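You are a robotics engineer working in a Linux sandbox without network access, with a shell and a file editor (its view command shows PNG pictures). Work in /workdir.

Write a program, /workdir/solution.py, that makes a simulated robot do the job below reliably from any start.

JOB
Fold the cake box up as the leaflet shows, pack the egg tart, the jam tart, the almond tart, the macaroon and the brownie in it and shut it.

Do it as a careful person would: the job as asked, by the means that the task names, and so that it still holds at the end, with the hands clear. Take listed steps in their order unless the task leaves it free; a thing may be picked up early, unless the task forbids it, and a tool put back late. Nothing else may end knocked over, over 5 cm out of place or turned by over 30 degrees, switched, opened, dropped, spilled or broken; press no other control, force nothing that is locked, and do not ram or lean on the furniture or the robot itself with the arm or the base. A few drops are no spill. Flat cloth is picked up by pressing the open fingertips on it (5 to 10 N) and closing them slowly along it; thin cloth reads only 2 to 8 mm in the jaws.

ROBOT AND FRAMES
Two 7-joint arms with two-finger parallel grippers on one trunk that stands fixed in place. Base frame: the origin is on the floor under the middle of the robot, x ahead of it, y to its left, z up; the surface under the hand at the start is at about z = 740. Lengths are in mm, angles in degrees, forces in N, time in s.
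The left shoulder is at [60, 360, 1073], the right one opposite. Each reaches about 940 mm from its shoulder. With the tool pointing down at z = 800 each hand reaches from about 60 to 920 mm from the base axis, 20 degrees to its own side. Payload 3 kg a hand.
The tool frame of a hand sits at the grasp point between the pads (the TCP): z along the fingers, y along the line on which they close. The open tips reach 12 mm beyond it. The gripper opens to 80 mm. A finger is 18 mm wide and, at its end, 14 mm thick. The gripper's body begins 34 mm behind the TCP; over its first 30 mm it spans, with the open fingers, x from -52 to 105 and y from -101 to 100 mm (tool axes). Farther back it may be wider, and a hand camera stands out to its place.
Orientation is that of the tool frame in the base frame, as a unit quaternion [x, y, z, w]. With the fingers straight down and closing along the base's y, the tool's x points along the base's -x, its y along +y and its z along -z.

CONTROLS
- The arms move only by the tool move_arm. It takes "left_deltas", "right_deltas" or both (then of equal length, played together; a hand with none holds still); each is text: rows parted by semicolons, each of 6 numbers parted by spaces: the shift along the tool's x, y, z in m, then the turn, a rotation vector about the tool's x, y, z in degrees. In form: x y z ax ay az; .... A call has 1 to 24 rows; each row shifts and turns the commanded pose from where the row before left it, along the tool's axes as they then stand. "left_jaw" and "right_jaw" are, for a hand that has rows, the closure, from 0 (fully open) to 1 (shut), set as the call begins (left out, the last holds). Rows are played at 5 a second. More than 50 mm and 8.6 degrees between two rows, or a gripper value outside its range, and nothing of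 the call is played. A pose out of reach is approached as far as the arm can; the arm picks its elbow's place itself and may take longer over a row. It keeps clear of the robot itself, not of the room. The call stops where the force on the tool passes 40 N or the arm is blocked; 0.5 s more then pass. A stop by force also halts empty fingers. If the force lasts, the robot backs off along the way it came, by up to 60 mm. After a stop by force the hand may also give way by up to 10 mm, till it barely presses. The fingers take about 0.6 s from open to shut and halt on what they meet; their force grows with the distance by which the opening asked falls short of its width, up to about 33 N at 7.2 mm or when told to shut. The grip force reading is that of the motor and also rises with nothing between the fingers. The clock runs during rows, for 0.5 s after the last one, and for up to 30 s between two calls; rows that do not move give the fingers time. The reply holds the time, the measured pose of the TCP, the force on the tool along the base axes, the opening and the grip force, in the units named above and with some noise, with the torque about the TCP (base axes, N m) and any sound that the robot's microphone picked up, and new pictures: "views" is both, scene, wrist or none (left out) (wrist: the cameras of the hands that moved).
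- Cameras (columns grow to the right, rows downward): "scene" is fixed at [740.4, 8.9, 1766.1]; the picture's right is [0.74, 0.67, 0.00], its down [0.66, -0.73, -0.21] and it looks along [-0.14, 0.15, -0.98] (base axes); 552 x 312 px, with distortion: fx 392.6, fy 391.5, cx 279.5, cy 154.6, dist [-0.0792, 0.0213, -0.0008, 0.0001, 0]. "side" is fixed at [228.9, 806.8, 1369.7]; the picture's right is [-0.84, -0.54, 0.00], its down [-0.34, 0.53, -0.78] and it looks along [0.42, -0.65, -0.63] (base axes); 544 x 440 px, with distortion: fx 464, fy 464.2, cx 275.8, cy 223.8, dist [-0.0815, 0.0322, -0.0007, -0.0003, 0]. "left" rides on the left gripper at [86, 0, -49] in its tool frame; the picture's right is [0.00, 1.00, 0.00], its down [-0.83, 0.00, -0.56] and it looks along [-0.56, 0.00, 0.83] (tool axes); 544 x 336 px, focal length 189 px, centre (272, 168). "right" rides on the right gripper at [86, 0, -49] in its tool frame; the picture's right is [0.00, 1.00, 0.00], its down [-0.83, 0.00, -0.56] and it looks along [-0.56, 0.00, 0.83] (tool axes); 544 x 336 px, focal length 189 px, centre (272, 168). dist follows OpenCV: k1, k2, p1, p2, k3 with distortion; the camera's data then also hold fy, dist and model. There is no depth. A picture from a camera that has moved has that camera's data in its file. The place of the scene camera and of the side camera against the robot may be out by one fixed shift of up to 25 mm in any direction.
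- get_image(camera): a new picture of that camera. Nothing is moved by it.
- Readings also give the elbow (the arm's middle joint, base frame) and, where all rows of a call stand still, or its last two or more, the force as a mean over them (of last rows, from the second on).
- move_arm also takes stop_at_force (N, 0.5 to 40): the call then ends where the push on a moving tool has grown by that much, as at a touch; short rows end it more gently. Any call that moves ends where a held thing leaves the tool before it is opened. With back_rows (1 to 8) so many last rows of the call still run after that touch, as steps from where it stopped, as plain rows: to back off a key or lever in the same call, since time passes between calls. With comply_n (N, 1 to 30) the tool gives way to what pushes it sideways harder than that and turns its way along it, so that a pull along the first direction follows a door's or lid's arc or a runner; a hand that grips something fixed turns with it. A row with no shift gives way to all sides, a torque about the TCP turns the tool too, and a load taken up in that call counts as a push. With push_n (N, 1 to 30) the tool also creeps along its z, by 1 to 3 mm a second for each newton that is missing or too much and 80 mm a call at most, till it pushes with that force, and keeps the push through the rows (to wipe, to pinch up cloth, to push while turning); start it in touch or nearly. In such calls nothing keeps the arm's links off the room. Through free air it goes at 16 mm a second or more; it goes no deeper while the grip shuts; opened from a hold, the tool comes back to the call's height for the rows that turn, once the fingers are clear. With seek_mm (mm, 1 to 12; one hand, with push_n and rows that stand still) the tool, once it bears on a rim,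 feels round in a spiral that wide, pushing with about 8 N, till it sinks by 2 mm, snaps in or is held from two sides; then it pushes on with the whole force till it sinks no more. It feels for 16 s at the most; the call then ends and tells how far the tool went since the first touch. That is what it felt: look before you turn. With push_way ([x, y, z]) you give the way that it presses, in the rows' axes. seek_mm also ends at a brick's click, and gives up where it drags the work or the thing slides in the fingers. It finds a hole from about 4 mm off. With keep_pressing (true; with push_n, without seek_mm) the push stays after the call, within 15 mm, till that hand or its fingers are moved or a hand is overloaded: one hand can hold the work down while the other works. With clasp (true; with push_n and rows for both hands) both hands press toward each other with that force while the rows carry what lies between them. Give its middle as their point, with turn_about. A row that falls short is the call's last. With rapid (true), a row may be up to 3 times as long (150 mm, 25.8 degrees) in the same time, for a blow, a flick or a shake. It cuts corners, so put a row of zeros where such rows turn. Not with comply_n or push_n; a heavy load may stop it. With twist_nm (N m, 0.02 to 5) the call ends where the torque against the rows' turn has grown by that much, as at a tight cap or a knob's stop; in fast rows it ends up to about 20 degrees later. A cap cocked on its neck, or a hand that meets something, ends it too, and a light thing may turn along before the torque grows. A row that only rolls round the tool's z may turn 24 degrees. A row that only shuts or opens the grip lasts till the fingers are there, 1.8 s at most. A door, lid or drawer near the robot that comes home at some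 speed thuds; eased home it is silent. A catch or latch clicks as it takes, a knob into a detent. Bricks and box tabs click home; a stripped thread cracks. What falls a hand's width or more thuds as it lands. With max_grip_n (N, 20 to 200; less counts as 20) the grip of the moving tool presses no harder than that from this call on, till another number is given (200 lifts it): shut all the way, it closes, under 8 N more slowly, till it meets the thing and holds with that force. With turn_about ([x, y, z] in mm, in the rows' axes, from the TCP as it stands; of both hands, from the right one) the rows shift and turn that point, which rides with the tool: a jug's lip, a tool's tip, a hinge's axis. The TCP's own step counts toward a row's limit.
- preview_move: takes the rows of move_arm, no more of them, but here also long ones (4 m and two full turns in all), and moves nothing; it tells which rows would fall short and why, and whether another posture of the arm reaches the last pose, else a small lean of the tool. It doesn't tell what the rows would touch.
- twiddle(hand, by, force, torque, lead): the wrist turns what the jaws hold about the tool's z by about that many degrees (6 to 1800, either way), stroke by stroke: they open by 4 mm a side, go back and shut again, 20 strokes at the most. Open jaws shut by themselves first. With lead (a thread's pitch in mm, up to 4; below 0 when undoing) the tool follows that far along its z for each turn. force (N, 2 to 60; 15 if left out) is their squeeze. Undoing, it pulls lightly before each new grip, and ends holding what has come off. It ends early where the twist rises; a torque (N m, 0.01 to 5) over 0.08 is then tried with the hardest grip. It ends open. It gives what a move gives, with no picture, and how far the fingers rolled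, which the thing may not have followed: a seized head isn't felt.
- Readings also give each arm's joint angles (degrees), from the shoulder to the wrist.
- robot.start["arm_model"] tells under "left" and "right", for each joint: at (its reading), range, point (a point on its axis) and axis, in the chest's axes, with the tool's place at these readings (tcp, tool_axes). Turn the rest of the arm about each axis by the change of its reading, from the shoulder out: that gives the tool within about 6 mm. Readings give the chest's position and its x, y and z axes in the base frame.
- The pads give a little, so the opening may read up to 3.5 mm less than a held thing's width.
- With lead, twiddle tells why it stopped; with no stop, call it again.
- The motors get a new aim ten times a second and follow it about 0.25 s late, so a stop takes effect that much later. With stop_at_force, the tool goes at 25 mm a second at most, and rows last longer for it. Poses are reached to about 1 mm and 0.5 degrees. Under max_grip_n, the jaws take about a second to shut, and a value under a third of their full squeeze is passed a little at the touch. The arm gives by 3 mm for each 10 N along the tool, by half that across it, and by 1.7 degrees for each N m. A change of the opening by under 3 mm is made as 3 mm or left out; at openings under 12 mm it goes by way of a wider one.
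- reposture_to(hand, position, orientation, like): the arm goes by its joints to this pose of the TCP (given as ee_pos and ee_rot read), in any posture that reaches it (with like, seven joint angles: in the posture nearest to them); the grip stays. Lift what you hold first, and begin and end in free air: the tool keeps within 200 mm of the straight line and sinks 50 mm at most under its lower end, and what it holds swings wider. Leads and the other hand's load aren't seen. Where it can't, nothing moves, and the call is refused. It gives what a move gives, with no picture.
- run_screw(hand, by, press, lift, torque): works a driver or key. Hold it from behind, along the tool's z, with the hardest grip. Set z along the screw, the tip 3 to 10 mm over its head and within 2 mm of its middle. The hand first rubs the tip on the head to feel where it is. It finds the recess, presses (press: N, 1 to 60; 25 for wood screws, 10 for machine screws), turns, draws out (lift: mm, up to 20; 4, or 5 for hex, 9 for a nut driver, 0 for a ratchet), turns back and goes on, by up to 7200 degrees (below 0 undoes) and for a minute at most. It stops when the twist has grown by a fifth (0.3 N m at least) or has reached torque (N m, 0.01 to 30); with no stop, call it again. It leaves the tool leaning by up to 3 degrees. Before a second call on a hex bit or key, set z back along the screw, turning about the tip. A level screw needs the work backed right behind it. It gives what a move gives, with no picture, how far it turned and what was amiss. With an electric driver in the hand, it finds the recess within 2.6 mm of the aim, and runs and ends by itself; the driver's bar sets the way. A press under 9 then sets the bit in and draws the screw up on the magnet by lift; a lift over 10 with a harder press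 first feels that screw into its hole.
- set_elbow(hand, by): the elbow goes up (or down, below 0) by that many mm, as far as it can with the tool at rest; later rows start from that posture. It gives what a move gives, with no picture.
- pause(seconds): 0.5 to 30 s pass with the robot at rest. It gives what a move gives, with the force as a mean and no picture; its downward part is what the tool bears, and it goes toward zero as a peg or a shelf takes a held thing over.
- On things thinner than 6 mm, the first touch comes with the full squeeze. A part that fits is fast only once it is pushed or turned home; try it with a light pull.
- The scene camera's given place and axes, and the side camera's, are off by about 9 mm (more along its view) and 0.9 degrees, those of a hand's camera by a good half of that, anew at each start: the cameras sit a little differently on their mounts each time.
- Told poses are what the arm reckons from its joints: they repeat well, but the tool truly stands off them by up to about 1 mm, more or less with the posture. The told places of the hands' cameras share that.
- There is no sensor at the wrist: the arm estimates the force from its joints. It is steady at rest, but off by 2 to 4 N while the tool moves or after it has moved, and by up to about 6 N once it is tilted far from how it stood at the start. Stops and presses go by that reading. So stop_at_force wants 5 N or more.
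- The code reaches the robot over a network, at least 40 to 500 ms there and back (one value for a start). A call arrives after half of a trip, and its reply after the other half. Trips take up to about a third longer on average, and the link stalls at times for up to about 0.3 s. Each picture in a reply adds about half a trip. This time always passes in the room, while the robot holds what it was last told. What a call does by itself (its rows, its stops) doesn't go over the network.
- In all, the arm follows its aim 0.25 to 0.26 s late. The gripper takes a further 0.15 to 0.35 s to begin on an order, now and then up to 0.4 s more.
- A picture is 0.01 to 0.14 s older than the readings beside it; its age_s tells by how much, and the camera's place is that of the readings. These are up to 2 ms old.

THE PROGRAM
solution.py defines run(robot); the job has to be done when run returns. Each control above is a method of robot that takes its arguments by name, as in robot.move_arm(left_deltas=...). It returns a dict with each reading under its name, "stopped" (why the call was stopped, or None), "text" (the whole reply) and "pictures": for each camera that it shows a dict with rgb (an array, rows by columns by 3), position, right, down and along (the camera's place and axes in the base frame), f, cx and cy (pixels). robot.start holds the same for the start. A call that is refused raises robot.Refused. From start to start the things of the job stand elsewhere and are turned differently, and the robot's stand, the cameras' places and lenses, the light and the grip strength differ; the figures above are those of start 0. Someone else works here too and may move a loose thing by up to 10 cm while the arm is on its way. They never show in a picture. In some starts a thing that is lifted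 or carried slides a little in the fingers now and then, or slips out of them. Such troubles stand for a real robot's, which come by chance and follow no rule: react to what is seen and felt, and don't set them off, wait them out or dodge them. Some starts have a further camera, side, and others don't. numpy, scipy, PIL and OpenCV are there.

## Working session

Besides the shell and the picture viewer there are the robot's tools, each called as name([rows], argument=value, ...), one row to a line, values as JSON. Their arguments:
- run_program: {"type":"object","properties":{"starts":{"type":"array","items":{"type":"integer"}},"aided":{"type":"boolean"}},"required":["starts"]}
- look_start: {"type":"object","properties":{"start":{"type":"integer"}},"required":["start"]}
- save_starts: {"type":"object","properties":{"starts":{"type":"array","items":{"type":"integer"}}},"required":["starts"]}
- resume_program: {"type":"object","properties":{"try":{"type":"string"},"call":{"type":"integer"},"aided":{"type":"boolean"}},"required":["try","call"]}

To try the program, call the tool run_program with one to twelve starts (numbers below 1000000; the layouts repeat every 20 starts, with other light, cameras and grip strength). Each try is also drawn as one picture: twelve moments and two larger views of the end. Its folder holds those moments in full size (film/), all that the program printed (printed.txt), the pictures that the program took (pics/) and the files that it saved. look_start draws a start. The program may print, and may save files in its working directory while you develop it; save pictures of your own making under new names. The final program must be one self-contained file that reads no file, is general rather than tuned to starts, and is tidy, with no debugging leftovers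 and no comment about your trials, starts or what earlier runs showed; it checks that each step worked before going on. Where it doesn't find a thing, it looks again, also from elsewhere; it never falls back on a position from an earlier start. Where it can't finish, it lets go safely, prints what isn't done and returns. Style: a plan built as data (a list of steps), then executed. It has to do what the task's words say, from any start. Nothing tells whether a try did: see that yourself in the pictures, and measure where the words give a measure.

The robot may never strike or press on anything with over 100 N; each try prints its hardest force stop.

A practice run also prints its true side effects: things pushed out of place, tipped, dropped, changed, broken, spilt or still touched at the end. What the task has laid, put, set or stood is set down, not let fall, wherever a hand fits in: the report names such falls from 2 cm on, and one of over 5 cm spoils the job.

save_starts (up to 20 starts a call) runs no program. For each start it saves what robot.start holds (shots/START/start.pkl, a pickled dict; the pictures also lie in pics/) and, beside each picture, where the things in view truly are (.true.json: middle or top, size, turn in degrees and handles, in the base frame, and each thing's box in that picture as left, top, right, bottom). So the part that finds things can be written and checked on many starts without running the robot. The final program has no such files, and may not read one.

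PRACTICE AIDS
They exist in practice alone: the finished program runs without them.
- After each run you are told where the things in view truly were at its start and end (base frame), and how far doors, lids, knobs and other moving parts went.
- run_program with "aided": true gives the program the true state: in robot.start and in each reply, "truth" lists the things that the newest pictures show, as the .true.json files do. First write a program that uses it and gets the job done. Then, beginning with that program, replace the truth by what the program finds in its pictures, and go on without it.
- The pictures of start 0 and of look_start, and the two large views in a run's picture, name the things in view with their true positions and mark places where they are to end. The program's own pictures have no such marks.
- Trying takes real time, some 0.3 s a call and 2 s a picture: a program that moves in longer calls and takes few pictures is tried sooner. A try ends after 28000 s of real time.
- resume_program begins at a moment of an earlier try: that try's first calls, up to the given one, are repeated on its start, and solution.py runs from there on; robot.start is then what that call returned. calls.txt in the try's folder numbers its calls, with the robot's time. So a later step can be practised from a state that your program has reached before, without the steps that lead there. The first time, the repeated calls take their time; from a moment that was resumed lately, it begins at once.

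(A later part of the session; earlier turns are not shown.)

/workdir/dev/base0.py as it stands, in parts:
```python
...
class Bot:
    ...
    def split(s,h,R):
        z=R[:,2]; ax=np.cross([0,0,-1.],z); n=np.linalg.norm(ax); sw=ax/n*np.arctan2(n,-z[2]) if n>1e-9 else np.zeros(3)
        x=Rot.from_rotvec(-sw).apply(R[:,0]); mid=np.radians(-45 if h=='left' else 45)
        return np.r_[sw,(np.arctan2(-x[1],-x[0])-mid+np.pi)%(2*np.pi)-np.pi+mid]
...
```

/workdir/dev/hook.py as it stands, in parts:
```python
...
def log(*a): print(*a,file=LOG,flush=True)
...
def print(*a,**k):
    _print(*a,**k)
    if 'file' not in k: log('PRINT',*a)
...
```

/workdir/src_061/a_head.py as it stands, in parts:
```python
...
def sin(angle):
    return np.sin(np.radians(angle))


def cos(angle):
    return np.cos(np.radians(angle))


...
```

```bash
cd /workdir; ./sm 063; ./lg 063_start11 22 170 | head -100
```

```text
== 063_start11: 816 lines, last STEP 23 call 546 t1023 shut the lid
  s23 593 l shut:1457 STOP stopped in row 10 (left hand): the force on the tool changed by a
  s23 LID elevation 175.0 tru [596.0, 191.0, 741.0] -1.0 tilt0 BW=87 LB=89 LW=92 LS=90 LID=88 FL=90 RW=99 WT=87
  s23 PRINT Could not shut the lid: the lid is not shut
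  s23 LID elevation 175.0 tru [596.0, 191.0, 741.0] -1.0 tilt0 BW=87 LB=89 LW=92 LS=90 LID=88 FL=90 RW=99 WT=87
  s23 627 l shut:1457 STOP stopped in row 10 (left hand): the force on the tool changed by a
  s23 LID elevation 176.0 tru [596.0, 191.0, 741.0] -1.0 tilt0 BW=87 FW=89 LB=89 LW=92 LS=90 LID=89 FL=90 WT=87
  s23 PRINT Could not shut the lid: the lid is not shut
  s23 LID elevation 176.0 tru [596.0, 191.0, 741.0] -1.0 tilt0 BW=87 FW=89 LB=89 LW=92 LS=90 LID=89 FL=90 WT=87
  s23 LID elevation 176.0 tru [597.0, 191.0, 741.0] -1.0 tilt0 BW=87 FW=89 LB=89 LW=92 LS=90 LID=89 FL=90 WT=87
  s23 PRINT Could not shut the lid: the lid is not shut
  s23 LID elevation 176.0 tru [597.0, 191.0, 741.0] -1.0 tilt0 BW=87 FW=89 LB=89 LW=92 LS=90 LID=89 FL=90 WT=87
  s23 695 l shut:1457 STOP stopped in row 10 (left hand): the force on the tool changed by a
  s23 LID elevation 178.0 tru [597.0, 191.0, 741.0] -1.0 tilt0 BW=87 FW=89 LB=89 LW=92 LS=90 LID=90 FL=89 WT=87
  s23 PRINT done, calls 704
== 063_start2: 692 lines, last STEP 23 call 535 t1007 shut the lid
  s2 75 l bear_down:791<lift_hooked:989<fold_right_side:1083 STOP stopped in row 12 (left hand): the force on the tool passed its l
  s20 PRINT Could not pack the almond tart: the almond tart is not in the fingers
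  s23 LID elevation 181.0 tru [512.0, 144.0, 741.0] 0.0 tilt0 BW=88 FW=89 LB=89 LW=93 LS=90 LID=94 RB=90 WT=84
  s23 PRINT done, calls 591
== 063_start4: 711 lines, last STEP 23 call 556 t1031 shut the lid
  s23 LID elevation 182.0 tru [596.0, 129.0, 741.0] 1.0 tilt0 BW=88 FW=89 LB=89 LW=90 LS=90 LID=94 RB=90 WT=85
  s23 PRINT done, calls 612
== 063_start5: 676 lines, last STEP 23 call 523 t872 shut the lid
  s23 LID elevation 181.0 tru [571.0, 199.0, 741.0] 1.0 tilt0 BW=87 FW=89 LB=89 LW=91 LS=90 LID=94 RB=90 WT=87
  s23 PRINT done, calls 579
STEP 22 call 528 t998 pack the brownie
 529 t1001 r find_again:1331<pick:1363 n8 p[194.5 -201.9 132. ] F[-1.9 -0.7 0.2] o48/0 
 530 t1001 pic right find_again:1332<pick:1363<pack:1388
SPOT brownie [787.8 -34.3 750. 16.8] tru [785.0, -30.0, 761.0] -74.0 0
 531 t1003 r pick:1366<pack:1388 n2 p[197.9 -203.2 96. ] F[-1.1 -0.3 1.9] o54/0 
 532 t1004 r pick:1367<pack:1388 n1 p[197.7 -202.9 73.2] F[-0.8 -1.4 1.8] o54/0 
 533 t1004 pic right pick:1368<pack:1388
SPOT brownie [787. -34.1 750. 17.4] tru [785.0, -30.0, 761.0] -74.0 0
 534 t1007 r pick:1377<pack:1388 n5 p[196.7 -202.7 31.4] F[-1. -0.7 2.9] o54/0 
 535 t1008 r pick:1378<pack:1388 n4 p[196.7 -202.7 31.6] F[-1. -0.8 3. ] o39/1 STOP stopped in row 4 (right hand): the held thing left the tool; the commanded pose 
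 536 t1010 r pick:1378<pack:1388 n4 p[196.7 -202.7 31.6] F[-1.1 -0.7 3. ] o39/1 
 537 t1010 pic right pick:1380<pack:1388
 538 t1012 r pick:1381<pack:1388 n4 p[196.8 -202.6 55.7] F[-0.4 -1.4 -0.3] o39/1 
 539 t1012 pic right check_held:1356<pick:1382<pack:1388
HELD brownie 0.02 tru [-0.9 0.2 -10.7] 0
 540 t1014 r pack:1389 n3 p[197. -202.4 83.5] F[-1.3 -0.1 0.5] o39/1 
 541 t1017 r pack:1390 n12 p[31.6 -44.7 83.8] F[-0.2 -1.9 -0.1] o39/1 
 542 t1017 pic right check_held:1356<pack:1391
HELD brownie 0.09 tru [-0.6 -0.8 -9.8] 6
 543 t1020 r pack:1392 n7 p[31.7 -43.9 25.4] F[-1.4 -1.3 2.7] o40/2 
 544 t1021 r pack:1393 n2 p[31.8 -43.9 25.5] F[-1.4 -1.4 2.8] o45/0 
 545 t1023 r pack:1396 n5 p[32.2 -44.7 115.6] F[-1.6 0.4 0.5] o45/0 
 546 t1023 pic right pack:1397
SPOT brownie [626.8 126.1 743. 59.2] tru [625.0, 128.0, 754.0] -31.0 0
STEP 23 call 546 t1023 shut the lid
 547 t1026 r pinch:799<prop_lid:1406 n6 p[-86.1 -31.3 84.7] F[-0.4 -1.1 2. ] o54/0 
 548 t1029 r pinch:800<prop_lid:1406<swing_lid:1416 n4 p[-86.4 -25.9 41.3] F[-1. -0.8 1.1] o54/0 
 549 t1031 r pinch:802<prop_lid:1406<swing_lid:1416 n4 p[-86.4 -26. 41. ] F[-0.4 -0.7 0.9] o3/23 
 550 t1037 l prop_lid:1408<swing_lid:1416 n24 p[-10.1 343.5 122.8] F[0.9 1.8 1.7] o0/16 
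 551 t1039 l prop_lid:1408<swing_lid:1416 n5 p[-11.2 356.3 52.2] F[1.6 2.7 1.5] o0/16 
 552 t1041 r prop_lid:1409<swing_lid:1416<shut:1455 n6 p[-86.6 -34. 52.7] F[-2.1 0.4 1.6] o3/23 
[595.0, 177.0, 758.0] -1.0 tilt10 FW=90 IW=97 LB=91 LF=90 LW=92 LS=90 LID=-1 FL=68 WT=82
 554 t1043 l prop_lid:1410<swing_lid:1416<shut:1455 n7 p[-10.9 300.3 45.8] F[0.6 4.2 1.1] o0/16 
[595.0, 176.0, 758.0] -1.0 tilt10 FW=90 IW=97 LF=90 LW=92 LS=90 LID=-1 FL=68 RW=100 WT=82
 556 t1046 r set_down:812<prop_lid:1411<swing_lid:1416 n6 p[-86.1 -25.5 41.1] F[-1.2 -0.5 3.4] o3/23 
 557 t1048 r unpinch:826<prop_lid:1412<swing_lid:1416 n1 p[-86.2 -25.8 40.1] F[-1.5 -0.8 1.9] o40/0 
 558 t1049 r unpinch:827<prop_lid:1412<swing_lid:1416 n3 p[-86.4 -33.9 99.1] F[-1.7 -0.6 0.4] o40/0 
 559 t1055 r swing_lid:1419<shut:1455 n24 p[-23. -86.8 113.9] F[-2.4 -2.3 1.2] o60/0 
[595.0, 178.0, 741.0] -2.0 FW=90 IW=97 LF=90 LW=92 FL=68 RF=90 RW=100 WT=82
 561 t1058 r swing_lid:1419<shut:1455 n6 p[-12.7 -96.6 72.9] F[-2.3 -2.1 1.8] o60/0 
[595.0, 178.0, 741.0] -2.0 FW=90 IW=97 LF=90 LW=92 FL=68 RF=90 RW=100 WT=82
 563 t1061 r bear_down:791<swing_lid:1420<shut:1455 n11 p[-12.7 -99. 57.9] F[-1.7 -2.8 6.2] o60/0 
[595.0, 178.0, 741.0] -2.0 FW=90 IW=97 LF=90 LW=92 FL=68 RF=90 RW=100 WT=82
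 565 t1067 l swing_lid:1422<shut:1455 n24 p[-11.3 151.2 179.2] F[0.6 3.1 0.6] o0/16 
[595.0, 179.0, 741.0] -1.0 FW=90 IW=97 LF=90 LW=92 LID=8 FL=68 RF=90 RW=100 WT=82
 567 t1073 l swing_lid:1422<shut:1455 n24 p[-10.7 1.9 109.5] F[-0.6 3.5 1.8] o0/16 
[596.0, 177.0, 741.0] -1.0 FW=90 IW=97 LF=90 LW=92 LID=65 FL=68 RF=91 RW=100 WT=82
 569 t1075 r swing_lid:1425<shut:1455 n3 p[-11.7 -96.5 67.1] F[-2.1 -0.6 1.6] o60/0 
[596.0, 178.0, 741.0] -1.0 FW=90 IW=97 LF=90 LW=92 LID=65 FL=68 RF=90 RW=100 WT=82
 571 t1077 r swing_lid:1426<shut:1455 n4 p[-12.2 -159.4 97.2] F[-1.7 -0.3 1.2] o60/0 
[596.0, 178.0, 741.0] -1.0 FW=90 IW=97 LF=90 LW=92 LS=90 LID=65 FL=68 RW=100 WT=82
 573 t1083 r park:781<swing_lid:1427 n24 p[-1.6 -224.2 178.7] F[0.1 -1. 1.2] o60/0 
 574 t1084 r park:781<swing_lid:1427 n4 p[0.9 -235.8 188.7] F[-0.9 -1.7 3.2] o60/0 
 575 t1086 r tuck_flap:1435<shut:1456 n4 p[-0.1 -184.5 75.5] F[-0.8 -0.7 1.3] o0/18 
[596.0, 178.0, 741.0] -1.0 FW=90 IW=97 LF=90 LW=92 LS=90 LID=65 FL=68 RW=100 WT=82
 577 t1088 l tuck_flap:1436<shut:1456 n4 p[-10.2 -4. 96.2] F[-0.1 2.6 1.7] o0/16 
[596.0, 177.0, 741.0] -1.0 FW=90 IW=97 LF=90 LW=92 LS=90 LID=73 FL=68 RW=100 WT=82
 579 t1089 r tuck_flap:1438<shut:1456 n2 p[0.1 -126.4 83.5] F[-1.4 -1.7 1.4] o0/18 
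[596.0, 177.0, 741.0] -1.0 FW=90 IW=97 LF=90 LW=92 LID=73 FL=68 RF=90 RW=100 WT=82
 581 t1093 r tuck_flap:1439<shut:1456 n11 p[-0. -89.1 70.7] F[-1.3 -2.5 3.6] o0/18 
[596.0, 181.0, 741.0] -1.0 FW=90 IW=97 LF=90 LW=92 LID=79 FL=89 RF=90 RW=100 WT=82
 583 t1095 l tuck_flap:1440<shut:1456 n7 p[-10.2 -7. 92.2] F[-5.6 4.8 16.6] o0/16 
[596.0, 181.0, 741.0] -1.0 FW=89 IW=97 LF=90 LW=92 LID=80 FL=87 RF=90 RW=100 WT=82
 585 t1098 r tuck_flap:1444<shut:1456 n5 p[0.7 -84.8 70.5] F[-0.8 -6.7 3. ] o0/18 
[596.0, 183.0, 741.0] -1.0 FW=90 IW=92 LF=90 LW=92 LID=81 FL=91 RF=91 RW=100 WT=87
 587 t1099 r tuck_flap:1444<shut:1456 n4 p[0.2 -76.8 69.7] F[-1.2 -1. 1.2] o0/19 
[596.0, 191.0, 741.0] -1.0 FW=89 IW=92 LF=90 LW=92 LS=90 LID=85 FL=91 RF=90 WT=87
 589 t1102 r tuck_flap:1446<shut:1456 n8 p[-0.6 -104.3 71.6] F[-1.1 0.1 1.2] o0/18 
[596.0, 191.0, 741.0] -1.0 FW=89 IW=92 LF=90 LW=92 LS=90 LID=85 FL=91 RF=90 WT=87
 591 t1104 r tuck_flap:1447<shut:1456 n3 p[0.4 -184.9 95.7] F[0.8 -2.2 2.1] o0/18 
[596.0, 191.0, 741.0] -1.0 FW=89 IW=92 LF=90 LW=92 LS=90 LID=85 FL=91 RW=100 WT=87
 593 t1107 l shut:1457 n10 p[-10.3 -10.7 73.8] F[-0.7 1.9 4.4] o0/17 STOP stopped in row 10 (left hand): the force on the tool changed by as much as was a
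[596.0, 191.0, 741.0] -1.0 FW=89 IW=92 LF=90 LW=92 LS=90 LID=89 FL=90 RW=99 WT=87
 595 t1110 l shut:1458 n5 p[-10.6 -10.9 122.2] F[0.9 0.9 0.8] o0/17 
[596.0, 191.0, 741.0] -1.0 FW=89 IW=92 LF=90 LW=92 LS=90 LID=88 FL=90 RW=99 WT=87
 597 t1112 r park:781<shut:1459 n4 p[-0.4 -235.9 190. ] F[-0.7 -0.4 2.5] o0/18 
 598 t1115 l picture:855<measure_lid:1465 n15 p[-44.4 -54.4 224.4] F[0.8 1.2 -0.2] o0/17 
 599 t1115 pic left picture:856<measure_lid:1465<shut:1460
 600 t1117 l picture:855<measure_lid:1465 n4 p[-46.1 55.1 223.8] F[0.3 1.1 1.1] o0/16 
 601 t1117 pic left picture:856<measure_lid:1465<shut:1460
 602 t1121 l park:781<measure_lid:1466 n14 p[-0.2 234.2 190.7] F[0.2 1.2 0.2] o0/16 
LID elevation 175.0 tru [596.0, 191.0, 741.0] -1.0 BW=87 LB=89 LW=92 LS=90 LID=88 FL=90 RW=99 WT=87
PRINT Could not shut the lid: the lid is not shut
 603 t1125 l picture:855<measure_lid:1465 n14 p[-44.8 -55.3 224.8] F[0.7 2.2 0.8] o0/17 
 604 t1125 pic left picture:856<measure_lid:1465<look_at_lid:1471
 605 t1127 l picture:855<measure_lid:1465 n4 p[-44. 55. 225.] F[0.9 2.4 1. ] o0/17 
 606 t1127 pic left picture:856<measure_lid:1465<look_at_lid:1471
 607 t1130 l park:781<measure_lid:1466 n13 p[0.7 234.9 190.2] F[1.7 1.7 1.3] o0/17 
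LID elevation 175.0 tru [596.0, 191.0, 741.0] -1.0 BW=87 LB=89 LW=92 LS=90 LID=88 FL=90 RW=99 WT=87
 608 t1134 r picture:855<look:868 n14 p[-44.2 -69.4 164.7] F[-1.5 -1. 2. ] o0/18 
 609 t1134 pic right picture:856<look:868<look_at_lid:1472
LOOK est [597.6, 186.1] -0.8 BW=88 FW=89 IW=98 LB=91 LF=90 LW=92 LS=90 LID=87 FL=67 RB=88 RF=90 RW=100 RS=90 WT=82 agree 0.57 cpu 0.1
 tru [596.0, 191.0, 741.0] -1.0 FW=89 IW=92 LF=90 LW=92 LS=90 LID=88 FL=90 RF=90 WT=87
 610 t1138 r park:781<look_at_lid:1473 n14 p[1.2 -234.9 189.9] F[-0.6 -0. 1.4] o0/18 
 611 t1140 r tuck_flap:1435<shut:1456 n4 p[-0.2 -182.9 75.9] F[-0.6 -1. 2.4] o0/18 
[596.0, 191.0, 741.0] -1.0 BW=87 FW=89 IW=92 LF=90 LID=88 FL=90 RF=90 WT=87
 613 t1146 l tuck_flap:1436<shut:1456 n24 p[-10.8 27.1 117.5] F[-0.4 2.8 0.2] o0/17 
[596.0, 191.0, 741.0] -1.0 BW=87 FW=89 IW=92 LW=92 LS=90 LID=88 FL=90 RW=99 WT=87
 615 t1148 l tuck_flap:1436<shut:1456 n6 p[-12. -3. 95.2] F[1. 1.8 0.2] o0/17 
[596.0, 191.0, 741.0] -1.0 FW=89 IW=92 LF=90 LW=92 LS=90 LID=88 FL=90 RW=99 WT=87
```

View /workdir/runs/063_start11/film.png

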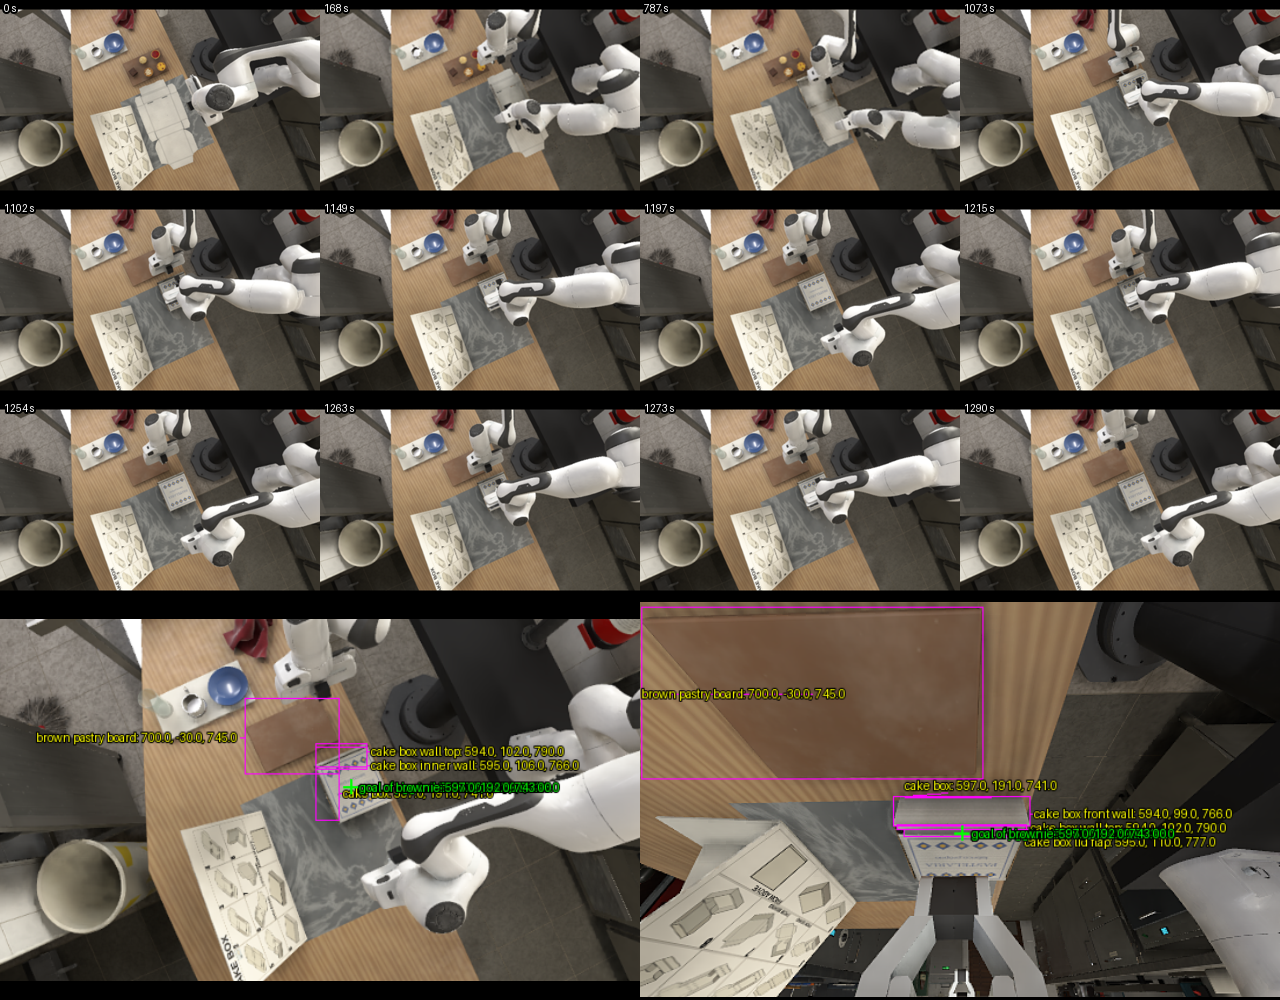

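```bash
cd /workdir && for s in 11 2 5 4; do echo "== $s"; grep "^edge" runs/063_start$s/log.txt | sed 's/pastries.*est/est/' | cut -c1-200; awk '/^STEP 17 /,/^STEP 23 /' runs/063_start$s/log.txt | grep -A1 "LOOK" | cut -c1-140 | grep -v "^--"; awk '/^STEP 17 /,/^STEP 23 /' runs/063_start$s/log.txt | grep "SPOT.*743" | cut -c1-120;  awk '/^STEP 23 /,0' runs/063_start$s/log.txt | grep -m1 SNAP | cut -c1-60; done; for s in 1 3 11 19; do echo "== 061 $s";  awk '/^STEP 16 /,/^STEP 22 /' runs/061_start$s/log.txt | grep -A1 "LOOK" | cut -c1-60 | grep -v "^--"; done
```

```text
== 11
edge 491.8459429739322 est [726.0, 272.5] -2.7  [-2.9  3.3 -7.8  0.   0.4 -0.3 -0.8  3.1  5.5  0.2  0.3 -0.2]
LOOK est [595.1, 173.2] -1.4 BW=2 FW=89 IW=98 LB=91 LF=90 LW=92 LS=90 LID=-1 FL=67 RB=88 RF=90 RW=100 RS=90 WT=82 agree 0.73 cpu 0.2
     tru [593.0, 177.0, 741.0] -2.0 tilt0 FW=90 IW=97 LF=90 LW=92 LS=90 LID=-1 RF=90 RW=100 WT=82
SPOT egg tart [554.7 174.9 743.    0. ] tru [553.0, 179.0, 754.0] -144.0 0
SPOT jam tart [638.1 183.6 743.   -0. ] tru [636.0, 187.0, 754.0] -84.0 0
SPOT almond tart [591.5 226.7 743.    0. ] tru [590.0, 227.0, 754.0] -85.0 0
SPOT macaroon [568.1 123.4 743.   -0. ] tru [566.0, 125.0, 755.0] -83.0 0
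SPOT brownie [626.8 126.1 743.   59.2] tru [625.0, 128.0, 754.0] -31.0 0
SNAP  scene [595.0, 177.0, 758.0] -1.0 tilt10 FW=90 IW=97 LB
== 2
edge 341.4181835781582 est [519.4, 208.5] -7.2  [-6.   7.9 -2.5 -0.1  0.3  0.1 -3.4  1.4  4.3  0.2  0.1  0.2]
LOOK est [511.9, 127.1] -0.1 FW=89 IW=98 LB=89 LF=90 LW=94 LS=90 FL=68 RB=90 RF=90 RW=91 RS=90 WT=82 agree 0.73 cpu 0.2
     tru [512.0, 129.0, 741.0] 0.0 tilt0 FW=90 IW=97 LF=90 LW=94 LS=90 LID=-1 RF=90 RW=92 WT=82
LOOK est [512.5, 126.9] 0.1 FW=89 IW=98 LB=89 LF=90 LW=94 LS=90 FL=69 RB=90 RF=90 RW=91 RS=90 WT=82 agree 0.76 cpu 0.2
     tru [512.0, 129.0, 741.0] 0.0 tilt0 FW=90 IW=97 LF=90 LW=94 LS=90 LID=-1 RF=90 RW=92 WT=82
SPOT egg tart [470.2 130.  743.    0. ] tru [470.0, 132.0, 754.0] -80.0 0
SPOT jam tart [554.3 140.7 743.    0. ] tru [555.0, 142.0, 754.0] -84.0 0
SPOT almond tart [505.5 179.1 743.   -0. ] tru [506.0, 181.0, 754.0] -85.0 0
SPOT macaroon [484.7  78.4 743.    0. ] tru [485.0, 80.0, 755.0] -81.0 0
SPOT brownie [543.9  82.3 743.   60.2] tru [545.0, 83.0, 754.0] -30.0 0
SNAP  scene [512.0, 127.0, 758.0] 0.0 tilt10 FW=90 IW=97 LB=
== 5
edge 442.41286020658134 est [650.0, 260.2] -8.7  [  0.5   0.8 -11.4   0.    0.   -0.4   3.3   0.9   1.5  -0.4  -0.3   0. ]
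LOOK est [570.9, 181.9] 0.3 FW=89 IW=98 LB=89 LF=90 LW=92 LS=90 FL=66 RB=89 RF=90 RW=90 RS=90 WT=82 agree 0.71 cpu 0.2
     tru [569.0, 181.0, 741.0] 0.0 tilt0 FW=90 IW=98 LF=90 LW=91 LS=90 LID=-1 RF=90 RW=90 WT=81
SPOT egg tart [529.2 188.2 743.    0. ] tru [528.0, 187.0, 754.0] -140.0 0
SPOT jam tart [611.6 197.1 743.    0. ] tru [610.0, 197.0, 754.0] -82.0 0
SPOT almond tart [565.8 235.7 743.    0. ] tru [564.0, 235.0, 754.0] -84.0 0
SPOT macaroon [543.1 132.6 743.   -0. ] tru [542.0, 132.0, 755.0] -80.0 0
SPOT brownie [602.6 138.5 743.   60.5] tru [602.0, 138.0, 754.0] -30.0 0
SNAP  scene [571.0, 179.0, 758.0] 0.0 tilt10 FW=90 IW=98 LB=
== 4
edge 441.74352466225986 est [695.1, 114.8] 23.9  [ 6.6 -4.5  0.8  0.1  0.4 -0.9  2.2  1.1 -0.6 -0.  -0.1 -0.5]
LOOK est [596.8, 112.3] 0.5 BW=-1 FW=89 IW=98 LB=92 LF=90 LW=90 LS=90 LID=1 FL=68 RB=89 RF=90 RW=98 RS=90 WT=82 agree 0.70 cpu 0.2
     tru [596.0, 110.0, 741.0] 0.0 tilt0 FW=90 IW=98 LF=90 LW=90 LS=90 LID=-1 RF=90 RW=99 WT=81
SPOT egg tart [556.3 118.9 743.    0. ] tru [555.0, 116.0, 754.0] -76.0 0
SPOT jam tart [638.1 127.7 743.    0. ] tru [638.0, 127.0, 754.0] -90.0 0
SPOT almond tart [590.2 165.7 743.    0. ] tru [589.0, 166.0, 754.0] -90.0 0
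SPOT macaroon [569.   62.6 743.   -0. ] tru [568.0, 62.0, 755.0] -86.0 0
SPOT brownie [ 743.  -187.   750.    10.4] tru [743.0, -187.0, 761.0] -81.0 0
SPOT brownie [ 744.1 -188.   750.    10.6] tru [743.0, -187.0, 761.0] -81.0 0
SPOT brownie [629.   68.9 743.   59.9] tru [629.0, 69.0, 754.0] -120.0 0
SNAP  scene [596.0, 109.0, 758.0] 1.0 tilt10 FW=90 IW=98 LB=
== 061 1
LOOK est [585.1, 147.7] 1.5 FW=89 IW=98 LB=89 LF=90 LW=92 LS
     tru [583.0, 148.0, 741.0] 1.0 tilt0 FW=90 IW=97 LB=89 L
== 061 3
LOOK est [561.8, 108.6] -1.9 FW=89 IW=98 LB=90 LF=90 LW=94 L
     tru [562.0, 109.0, 741.0] -2.0 tilt0 FW=90 IW=97 LB=90 
== 061 11
LOOK est [592.6, 178.4] 0.5 BW=2 FW=89 IW=98 LB=89 LF=90 LW=
     tru [590.0, 183.0, 741.0] 0.0 tilt0 FW=90 IW=97 LF=90 L
== 061 19
LOOK est [563.5, 108.0] -1.5 FW=89 IW=98 LB=90 LF=90 LW=93 L
     tru [564.0, 108.0, 741.0] -2.0 tilt0 FW=90 IW=97 LF=90 
```

```bash
cd /workdir && for s in 11 2 5 4; do echo "== $s"; grep -A1 "^LOOK" runs/063_start$s/log.txt | grep -v "^--" | python3 -c "
import sys,re
L=sys.stdin.read().split('\n'); out=[]
for a,b in zip(L[::2],L[1::2]):
    try:
        e=[float(v) for v in re.findall(r'-?\d+\.?\d*',a)[:3]]; t=[float(v) for v in re.findall(r'-?\d+\.?\d*',b)[:4]]
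        out.append('%.0f,%.0f,%.0f'%(e[0]-t[0],e[1]-t[1],e[2]-t[3]))
    except Exception: out.append('?')
print(' | '.join(out))"; done; for s in 2 5 4; do echo == $s; awk '/^STEP 23 /,0' runs/063_start$s/log.txt | grep -A1 "tuck_flap:14\(39\|40\|44\)\|shut:1457 " | grep -v "^--" | sed 's/ q\[[^]]*\]//; s/  */ /g; s/\[ /[/g; s/SNAP  *[a-z]* //; s/ tilt0//; s/\(LF\|RF\|LS\|LW\|RW\|WT\|IW\|FW\|LB\|RB\)=[0-9]* *//g' | paste - - | cut -c1-190; done
```

```text
== 11
1,-0,0 | 0,-1,0 | 1,0,0 | 0,-1,0 | -0,-1,0 | -0,-1,0 | -1,-1,1 | -0,-0,1 | -1,0,-0 | -1,-0,0 | -1,-0,1 | 0,-0,1 | -1,-1,0 | -1,-0,0 | -2,-0,0 | 0,0,0 | 2,-0,1 | 2,-0,1 | 2,0,1 | 2,-0,0 | 3,-1,0 | 2,-4,1 | 2,-5,0 | 2,-5,0 | 1,-5,0
== 2
-0,-1,0 | -0,-0,-0 | 0,-0,1 | 0,-0,0 | -0,-0,-0 | 0,-1,0 | -0,-1,0 | -0,-1,0 | -2,-1,-0 | -0,0,-0 | 0,-1,-0 | 0,0,0 | 0,-0,0 | -1,-1,-1 | -2,-2,0 | -0,-1,1 | 0,0,1 | 2,0,1 | 1,-0,-0 | 1,-0,-0 | -0,-2,-0 | 0,-2,0
== 5
1,0,-0 | 1,-0,-0 | 0,0,0 | 1,1,0 | 1,-0,0 | 1,0,-0 | 1,0,0 | 0,0,-0 | 0,-0,-0 | 0,-0,-0 | 1,0,-0 | 1,0,-0 | 1,0,-0 | 1,0,0 | -1,-0,0 | -0,0,-0 | 2,-1,-0 | 1,1,0 | 2,0,0 | 1,0,0 | 1,0,0 | 2,1,0
== 4
1,-1,0 | 0,-1,0 | -0,-1,1 | 2,-0,0 | 0,-2,0 | 0,-2,0 | 0,-2,1 | 0,-2,0 | 1,-2,1 | -0,-1,-0 | 0,-1,0 | -0,-1,1 | 0,-2,0 | -0,-1,0 | -1,-2,0 | -1,-2,0 | -1,-2,0 | 2,-1,0 | 2,-2,1 | 2,-2,1 | 1,-1,0 | 2,-1,0 | 1,2,0
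== 2
 570 t1076 r tuck_flap:1439<shut:1456 n11 p[0.2 -88.5 69.9] F[0.9 -4.5 0.5] o0/17 	[512.0, 134.0, 741.0] 0.0 LID=79 FL=89 
 572 t1078 l tuck_flap:1440<shut:1456 n7 p[-12.2 -5.2 90.8] F[-4.8 3.1 18.9] o0/19 	[512.0, 135.0, 741.0] 0.0 LID=81 FL=88 
 574 t1080 r tuck_flap:1444<shut:1456 n5 p[2.2 -86.9 69.9] F[1.1 -12.7 1.9] o0/17 	[512.0, 135.0, 741.0] 0.0 LID=81 FL=90 
 576 t1082 r tuck_flap:1444<shut:1456 n4 p[0.1 -76.1 68.7] F[1.2 -2.1 -1.2] o0/17 	[512.0, 144.0, 741.0] 0.0 LID=84 FL=91 
 582 t1090 l shut:1457 n10 p[-12.3 -9.6 63.9] F[0.9 -0.4 1. ] o0/19 	[512.0, 144.0, 741.0] 0.0 LID=94 FL=86 
== 5
 558 t930 r tuck_flap:1439<shut:1456 n11 p[0.9 -88.6 69.4] F[-3. -2.2 2.2] o0/22 	[571.0, 190.0, 741.0] 1.0 LID=79 FL=89 
 560 t932 l tuck_flap:1440<shut:1456 n7 p[-10.8 -5.6 92.6] F[-5.7 2.9 22.8] o0/24 	[571.0, 190.0, 741.0] 1.0 LID=80 FL=87 
 562 t933 r tuck_flap:1444<shut:1456 n5 p[1.6 -87.2 69.5] F[-3.4 -11. 3.5] o0/22 	[571.0, 190.0, 741.0] 1.0 LID=80 FL=89 
 564 t935 r tuck_flap:1444<shut:1456 n4 p[0.1 -76.5 68.7] F[-3.3 -0.6 0.4] o0/23 	[571.0, 199.0, 741.0] 0.0 LID=84 FL=91 
 570 t941 l shut:1457 n10 p[-11.2 -11.5 64.4] F[-0.3 0.5 3.2] o0/23 	[571.0, 199.0, 741.0] 1.0 LID=93 FL=86 
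== 4
 591 t1098 r tuck_flap:1439<shut:1456 n11 p[-0.4 -88.4 70.4] F[0.1 -0.3 0.5] o0/27 	[596.0, 120.0, 741.0] 1.0 LID=79 FL=89 
 593 t1101 l tuck_flap:1440<shut:1456 n7 p[-13.3 -4.4 91.9] F[-6.2 9.4 17.9] o0/32 	[597.0, 120.0, 741.0] 1.0 LID=80 FL=87 
 595 t1103 r tuck_flap:1444<shut:1456 n5 p[1.6 -87.8 70.8] F[-0.2 -11.3 2.6] o0/27 	[597.0, 120.0, 741.0] 1.0 LID=80 FL=88 
 597 t1105 r tuck_flap:1444<shut:1456 n4 p[-0.1 -76.5 69.2] F[0.6 0.4 0.5] o0/27 	[596.0, 129.0, 741.0] 1.0 LID=85 FL=91 
 603 t1112 l shut:1457 n10 p[-13.7 -9.3 63.6] F[-2.8 3.6 4.5] o0/32 	[596.0, 129.0, 741.0] 1.0 LID=94 FL=86 
```

```bash
cd /workdir && ./lg 063_start2 2 200 | sed -n 14,22p; ./lg 063_start2 20 150 | head -40; for d in runs/063*; do grep FLAT $d/log.txt; grep " r raise_front" $d/log.txt | sed -n 3,4p | sed 's/  */ /g' | cut -c1-130; grep " l raise_back" $d/log.txt | sed -n 2,4p | sed 's/  */ /g'| cut -c1-130; done
```

```text
 68 t135 l fold_right_side:1078 n5 p[114. 55. 40.1] F[0.9 0.5 -0.1] o80/0 
 69 t137 l fold_right_side:1079 n5 p[88.9 55.3 40.8] F[1.8 1. -1.4] o80/0 
 70 t139 r fold_right_side:1080 n3 p[-93.2 -20.3 35.9] F[-0.1 -0.6 1.3] o3/24 
 71 t140 r unpinch:826<fold_right_side:1081 n1 p[-93.1 -20.6 35.4] F[-0.1 -1.4 -0.5] o40/0 
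 72 t141 r unpinch:827<fold_right_side:1081 n3 p[-101.2 -41.7 91.2] F[1.4 -1.3 -1.6] o40/0 
 73 t144 r park:781<fold_right_side:1082 n8 p[-0.8 -235.5 190.5] F[-0. -0.5 0.3] o40/0 
 74 t146 l lift_hooked:987<fold_right_side:1083 n6 p[85.8 55.5 23.8] F[0.2 1.1 0.1] o80/0 
 75 t149 l bear_down:791<lift_hooked:989<fold_right_side:1083 n12 p[83.7 54.3 15. ] F[1.3 0.8 4.1] o80/0 STOP stopped in row 12 (left hand): the force on the tool passed its limit at 40 N (t
 76 t152 l bear_down:793<lift_hooked:989<fold_right_side:1083 n11 p[84. 54.4 13.8] F[-3.2 -1. 26.3] o80/1 
STEP 20 call 466 t906 pack the almond tart
 467 t908 r find_again:1331<pick:1363 n6 p[69.7 -169.2 131.7] F[-0.6 -0.4 -0.9] o58/0 
 468 t908 pic right find_again:1332<pick:1363<pack:1388
SPOT almond tart [583.5 -40.7 750. -0. ] tru [584.0, -39.0, 761.0] -83.0 0
 469 t913 r pick:1366<pack:1388 n12 p[71.3 -167.8 95.9] F[-1.7 -1.5 1. ] o67/0 
 470 t914 r pick:1367<pack:1388 n1 p[71.4 -167.4 73.7] F[-1.9 -1.9 -0.8] o67/0 
 471 t914 pic right pick:1368<pack:1388
SPOT almond tart [583.6 -41.8 750. -0. ] tru [584.0, -39.0, 761.0] -83.0 0
 472 t916 r pick:1377<pack:1388 n5 p[71.6 -169. 31.9] F[-0.2 -1. 0.9] o67/0 
 473 t917 r pick:1378<pack:1388 n4 p[71.8 -169.5 31. ] F[-0.4 -0.8 0.6] o44/10 STOP stopped in row 2 (right hand): the held thing left the tool; the c
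 474 t920 r pick:1378<pack:1388 n4 p[72.5 -168.6 32. ] F[-0.5 -0.9 0.3] o49/2 
 475 t920 pic right pick:1380<pack:1388
 476 t922 r pick:1381<pack:1388 n4 p[71.9 -168.4 56.3] F[0.2 -1.8 -0.3] o50/0 
 477 t922 pic right check_held:1356<pick:1382<pack:1388
HELD almond tart 0.50 tru [-0.7 3.4 -35.3] 0
PRINT Could not pack the almond tart: the almond tart is not in the fingers
 478 t924 r release:849<let_go:835 n1 p[71.9 -168.3 56.2] F[0.1 -1.8 -0.3] o70/0 
 479 t926 r release:850<let_go:835 n6 p[71.4 -168.4 126.8] F[1.6 0.4 -0.7] o70/0 
 480 t927 r park:781<let_go:835 n4 p[-0.8 -235.8 189.5] F[1.1 -1.7 1. ] o70/0 
 481 t931 r picture:855<look:868 n14 p[-45.7 -40.7 165.8] F[-0.4 -3. 1.3] o70/0 
 482 t931 pic right picture:856<look:868<inspect_tray:1300
LOOK est [512.5, 126.9] 0.1 FW=89 IW=98 LB=89 LF=90 LW=94 LS=90 FL=69 RB=90 RF=90 RW=91 RS=90 WT=82 agree 0.76 cpu 0.2
 tru [512.0, 129.0, 741.0] 0.0 FW=90 IW=97 LF=90 LW=94 LS=90 LID=-1 RF=90 RW=92 WT=82
 483 t933 r find_again:1331<pick:1363 n6 p[71.7 -167.9 130.4] F[0.6 -1.5 -0.4] o70/0 
 484 t933 pic right find_again:1332<pick:1363<pack:1388
SPOT almond tart [582.6 -40.1 750. 0. ] tru [583.0, -38.0, 761.0] -83.0 0
 485 t938 r pick:1366<pack:1388 n12 p[70.3 -166.1 95.5] F[-0.5 -1. 1. ] o67/0 
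 486 t938 r pick:1367<pack:1388 n1 p[70.3 -165.4 73.2] F[1. -0.5 0.8] o67/0 
 487 t938 pic right pick:1368<pack:1388
SPOT almond tart [583.3 -40.8 750. -0. ] tru [583.0, -38.0, 761.0] -83.0 0
 488 t941 r pick:1377<pack:1388 n5 p[71.1 -166.9 31.3] F[0.7 -0.4 0.9] o67/0 
 489 t943 r pick:1378<pack:1388 n4 p[71.1 -166.9 31.3] F[0.6 -0.5 1. ] o49/22 STOP stopped in row 4 (right hand): the held thing left the tool; the co
 490 t944 r pick:1378<pack:1388 n4 p[70.6 -167.7 32.1] F[0.7 -0. 1.2] o50/1 
 491 t944 pic right pick:1380<pack:1388
 492 t946 r pick:1381<pack:1388 n4 p[70.4 -168.2 55.6] F[1.4 -0.1 0.5] o50/2 
 493 t946 pic right check_held:1356<pick:1382<pack:1388
HELD almond tart 0.03 tru [-0.1 1.2 -10.6] 0
 494 t948 r pack:1389 n3 p[69.7 -167.6 83.6] F[0.5 -1.9 -0.6] o50/1 
 495 t952 r pack:1390 n12 p[-5.8 52.3 83.5] F[0.1 -0.7 -1.7] o50/1 
 496 t952 pic right check_held:1356<pack:1391
FLAT 0.15
 250 t520 r raise_front:1159 n20 p[-44.5 -59.1 67.5] F[-4.9 -0.6 5.9] o0/18 q[42 54 12 84 52 21 90] 
 251 t522 r raise_front:1159 n5 p[-38.2 -58.3 57.3] F[-1.6 0.5 6.6] o0/18 q[44 56 9 81 50 22 94] 
 308 t652 l raise_back:1249 n24 p[-49.5 209.5 202.9] F[0.3 2.2 0.7] o0/18 q[-77 31 58 126 35 67 48] 
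 309 t658 l raise_back:1249 n24 p[-49.4 114.9 71.7] F[-0.9 2.8 2.1] o0/18 q[-59 44 50 130 36 42 43] 
 310 t663 l raise_back:1249 n24 p[-49.7 191.9 195.4] F[1.3 0.7 1. ] o0/18 q[-76 36 58 126 37 68 46] 
FLAT 0.08
 252 t522 r raise_front:1159 n20 p[-45.2 -59.7 68.4] F[-3.5 -3.9 4.9] o0/19 q[ 29 46 29 105 61 7 76] 
 253 t524 r raise_front:1159 n5 p[-39.5 -58.4 58. ] F[-0.1 0.2 5.5] o0/19 q[ 33 46 24 104 58 9 80] 
 310 t653 l raise_back:1249 n24 p[-49.2 210. 201.9] F[1.4 0.9 1. ] o0/19 q[-48 5 28 143 58 76 32] 
 311 t659 l raise_back:1249 n24 p[-49.8 114.2 70.9] F[0.6 2.2 0.7] o0/19 q[-36 25 34 144 68 48 23] 
 312 t664 l raise_back:1249 n24 p[-49.6 192.3 195.4] F[2.1 0. 1.2] o0/19 q[-48 9 29 143 60 78 30] 
FLAT 0.03
 257 t529 r raise_front:1159 n20 p[-43.5 -60.2 68.2] F[-2.7 -0.8 5.9] o0/33 q[ 23 41 24 109 66 16 66] 
 258 t532 r raise_front:1159 n5 p[-38.1 -58.9 58.6] F[-1.1 3.8 6.6] o0/33 q[ 14 46 34 110 44 9 81] 
 316 t657 l raise_back:1249 n24 p[-50.2 210.3 201.7] F[-3.5 2.6 1.5] o0/33 q[ -7 14 -8 130 64 79 35] 
 317 t663 l raise_back:1249 n24 p[-50.8 115. 71.2] F[-2.5 4.3 4.2] o0/32 q[ 4 28 -4 129 78 62 26] 
 318 t668 l raise_back:1249 n24 p[-50.8 192.3 194.6] F[-3.5 1.5 1.3] o0/33 q[ -7 17 -8 130 69 83 32] 
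FLAT 0.22
 257 t474 r raise_front:1159 n20 p[-44.3 -58.5 69.5] F[-7.6 -1. 5. ] o0/24 q[40 51 18 92 53 14 88] 
 258 t476 r raise_front:1159 n5 p[-39. -57.7 58. ] F[-3.3 1.7 4.8] o0/24 q[43 52 14 90 50 16 93] 
 315 t594 l raise_back:1249 n24 p[-49.6 209.8 204.3] F[-0.3 0.1 2.8] o0/24 q[-135 -45 103 127 80 116 22] 
 316 t599 l raise_back:1249 n24 p[-49.6 116.3 72.4] F[-2.3 2.2 3.6] o0/24 q[-128 -54 116 132 96 102 19] 
 317 t605 l raise_back:1249 n24 p[-49.9 192.4 196.8] F[-2.4 -0.8 3.5] o0/24 q[-138 -46 107 127 83 120 21] 
```

```bash
cd /workdir && cat > tmp/layout.py <<'E'
import numpy as np
from scipy.optimize import minimize
W=[55,55,55,45,42]; N=['egg','jam','almond','mac','brownie']
def h(a): return np.array([np.cos(np.radians(a)),np.sin(np.radians(a))])
def shape(i,c,a):
    if i<4: return c+W[i]/2*np.array([h(t) for t in range(0,360,10)])
    u,v=h(a),h(a+90); return np.array([c+21*(s*u+t*v) for s in np.linspace(-1,1,9) for t in np.linspace(-1,1,9) if max(abs(s),abs(t))==1])
def fing(i,c,a,th,w=9):
    u,v=h(a),h(a+90); return np.array([c+s*((W[i]+3)/2+d)*v+t*u for s in(-1,1) for d in(0,th/2,th) for t in(-w,0,w)])
def margins(x):
    C=x[:10].reshape(5,2); A=x[10:]; m={}
    for i in range(5):
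        P=shape(i,C[i],A[i]); m[N[i]+' flap']=(P[:,1].min()+78.5,1.6); m[N[i]+' wing']=(76.5-abs(P[:,0]).max(),1.15); m[N[i]+' back']=(86.7-P[:,1].max(),0.9)
        F=fing(i,C[i],A[i],24,10.5); m[N[i]+' f-wall']=(min(85-abs(F[:,0]).max(),F[:,1].min()+83.3,86.7-F[:,1].max()),0.8)
        F=fing(i,C[i],A[i],15)
        for j in range(i):
            m[N[i]+'-'+N[j]]=(np.linalg.norm(P-C[j],axis=1).min()-W[j]/2,0.8)
            m[N[i]+' f-'+N[j]]=(np.linalg.norm(F-C[j],axis=1).min()-W[j]/2,0.8)
    return m
def cost(x):
    v=np.array([a/b for a,b in margins(x).values()]); return np.log(np.exp(-2*v).sum())/2+np.sum(np.clip(150-x[10:],0,99)+np.clip(x[10:]-295,0,99))
def show(x):
    m=margins(x); print(np.round(x[:10].reshape(5,2)).tolist(),np.round(x[10:]),round(cost(x),2)); print('   ',[(k,round(a,1)) for k,(a,b) in sorted(m.items(),key=lambda t:t[1][0]/t[1][1])[:14]])
x0=np.array([-43,5,40,14,-6,53,-28,-49,32,-44,160,203,278,248,240.]); show(x0)
rng=np.random.default_rng(0); res=[]
for k in range(14):
    x=x0.copy()
    if k: x+=np.r_[rng.normal(0,7,10),rng.normal(0,25,5)]
    r=minimize(cost,x,method='BFGS',options=dict(maxiter=120)); res.append((r.fun,r.x))
for f,x in sorted(res,key=lambda t:t[0])[:4]: show(x)
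E
timeout 550 python3 tmp/layout.py
```

```text
[[-43.0, 5.0], [40.0, 14.0], [-6.0, 53.0], [-28.0, -49.0], [32.0, -44.0]] [160. 203. 278. 248. 240.] -3.51
    [('brownie flap', np.float64(5.8)), ('mac flap', np.float64(7.0)), ('egg wing', np.float64(6.0)), ('almond-jam', np.float64(5.3)), ('almond back', np.float64(6.2)), ('brownie f-mac', np.float64(5.5)), ('almond-egg', np.float64(5.6)), ('brownie-jam', np.float64(5.7)), ('almond f-egg', np.float64(5.9)), ('mac-egg', np.float64(6.2)), ('jam wing', np.float64(9.0)), ('mac f-wall', np.float64(6.6)), ('brownie f-wall', np.float64(7.0)), ('mac f-egg', np.float64(8.0))]
[[-41.0, 10.0], [41.0, 7.0], [2.0, 53.0], [-33.0, -45.0], [33.0, -47.0]] [151. 155. 268. 240. 270.] -5.68
    [('brownie flap', np.float64(10.7)), ('almond back', np.float64(6.0)), ('egg wing', np.float64(7.9)), ('almond-jam', np.float64(5.5)), ('mac f-wall', np.float64(5.6)), ('almond-egg', np.float64(5.6)), ('jam wing', np.float64(8.0)), ('brownie f-wall', np.float64(5.6)), ('brownie-jam', np.float64(5.6)), ('brownie f-mac', np.float64(5.6)), ('mac flap', np.float64(11.4)), ('mac-egg', np.float64(5.7)), ('mac f-egg', np.float64(7.1)), ('almond f-jam', np.float64(7.9))]
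[[-41.0, 10.0], [41.0, 7.0], [2.0, 53.0], [-33.0, -45.0], [33.0, -47.0]] [176. 210. 268. 240. 270.] -5.68
    [('brownie flap', np.float64(10.7)), ('almond back', np.float64(6.0)), ('egg wing', np.float64(7.9)), ('almond-jam', np.float64(5.5)), ('mac f-wall', np.float64(5.6)), ('almond-egg', np.float64(5.6)), ('jam wing', np.float64(8.0)), ('brownie f-wall', np.float64(5.6)), ('brownie-jam', np.float64(5.6)), ('brownie f-mac', np.float64(5.6)), ('mac flap', np.float64(11.4)), ('mac-egg', np.float64(5.7)), ('mac f-egg', np.float64(7.1)), ('almond f-jam', np.float64(8.0))]
[[-41.0, 11.0], [41.0, 7.0], [2.0, 53.0], [-33.0, -45.0], [33.0, -47.0]] [173. 196. 268. 240. 270.] -5.68
    [('brownie flap', np.float64(10.7)), ('almond back', np.float64(6.0)), ('egg wing', np.float64(7.9)), ('almond-jam', np.float64(5.5)), ('mac f-wall', np.float64(5.6)), ('almond-egg', np.float64(5.6)), ('jam wing', np.float64(8.0)), ('brownie f-wall', np.float64(5.6)), ('brownie-jam', np.float64(5.6)), ('brownie f-mac', np.float64(5.6)), ('mac-egg', np.float64(5.7)), ('mac flap', np.float64(11.4)), ('mac f-egg', np.float64(7.1)), ('almond f-egg', np.float64(7.6))]
[[-41.0, 11.0], [41.0, 7.0], [2.0, 53.0], [-33.0, -45.0], [33.0, -47.0]] [173. 211. 267. 240. 270.] -5.68
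    [('brownie flap', np.float64(10.6)), ('almond back', np.float64(6.0)), ('almond-jam', np.float64(5.5)), ('mac f-wall', np.float64(5.5)), ('jam wing', np.float64(8.0)), ('almond-egg', np.float64(5.6)), ('egg wing', np.float64(8.0)), ('brownie f-mac', np.float64(5.6)), ('brownie-jam', np.float64(5.7)), ('brownie f-wall', np.float64(5.7)), ('mac-egg', np.float64(5.7)), ('mac flap', np.float64(11.4)), ('mac f-egg', np.float64(7.1)), ('almond f-jam', np.float64(7.6))]
```

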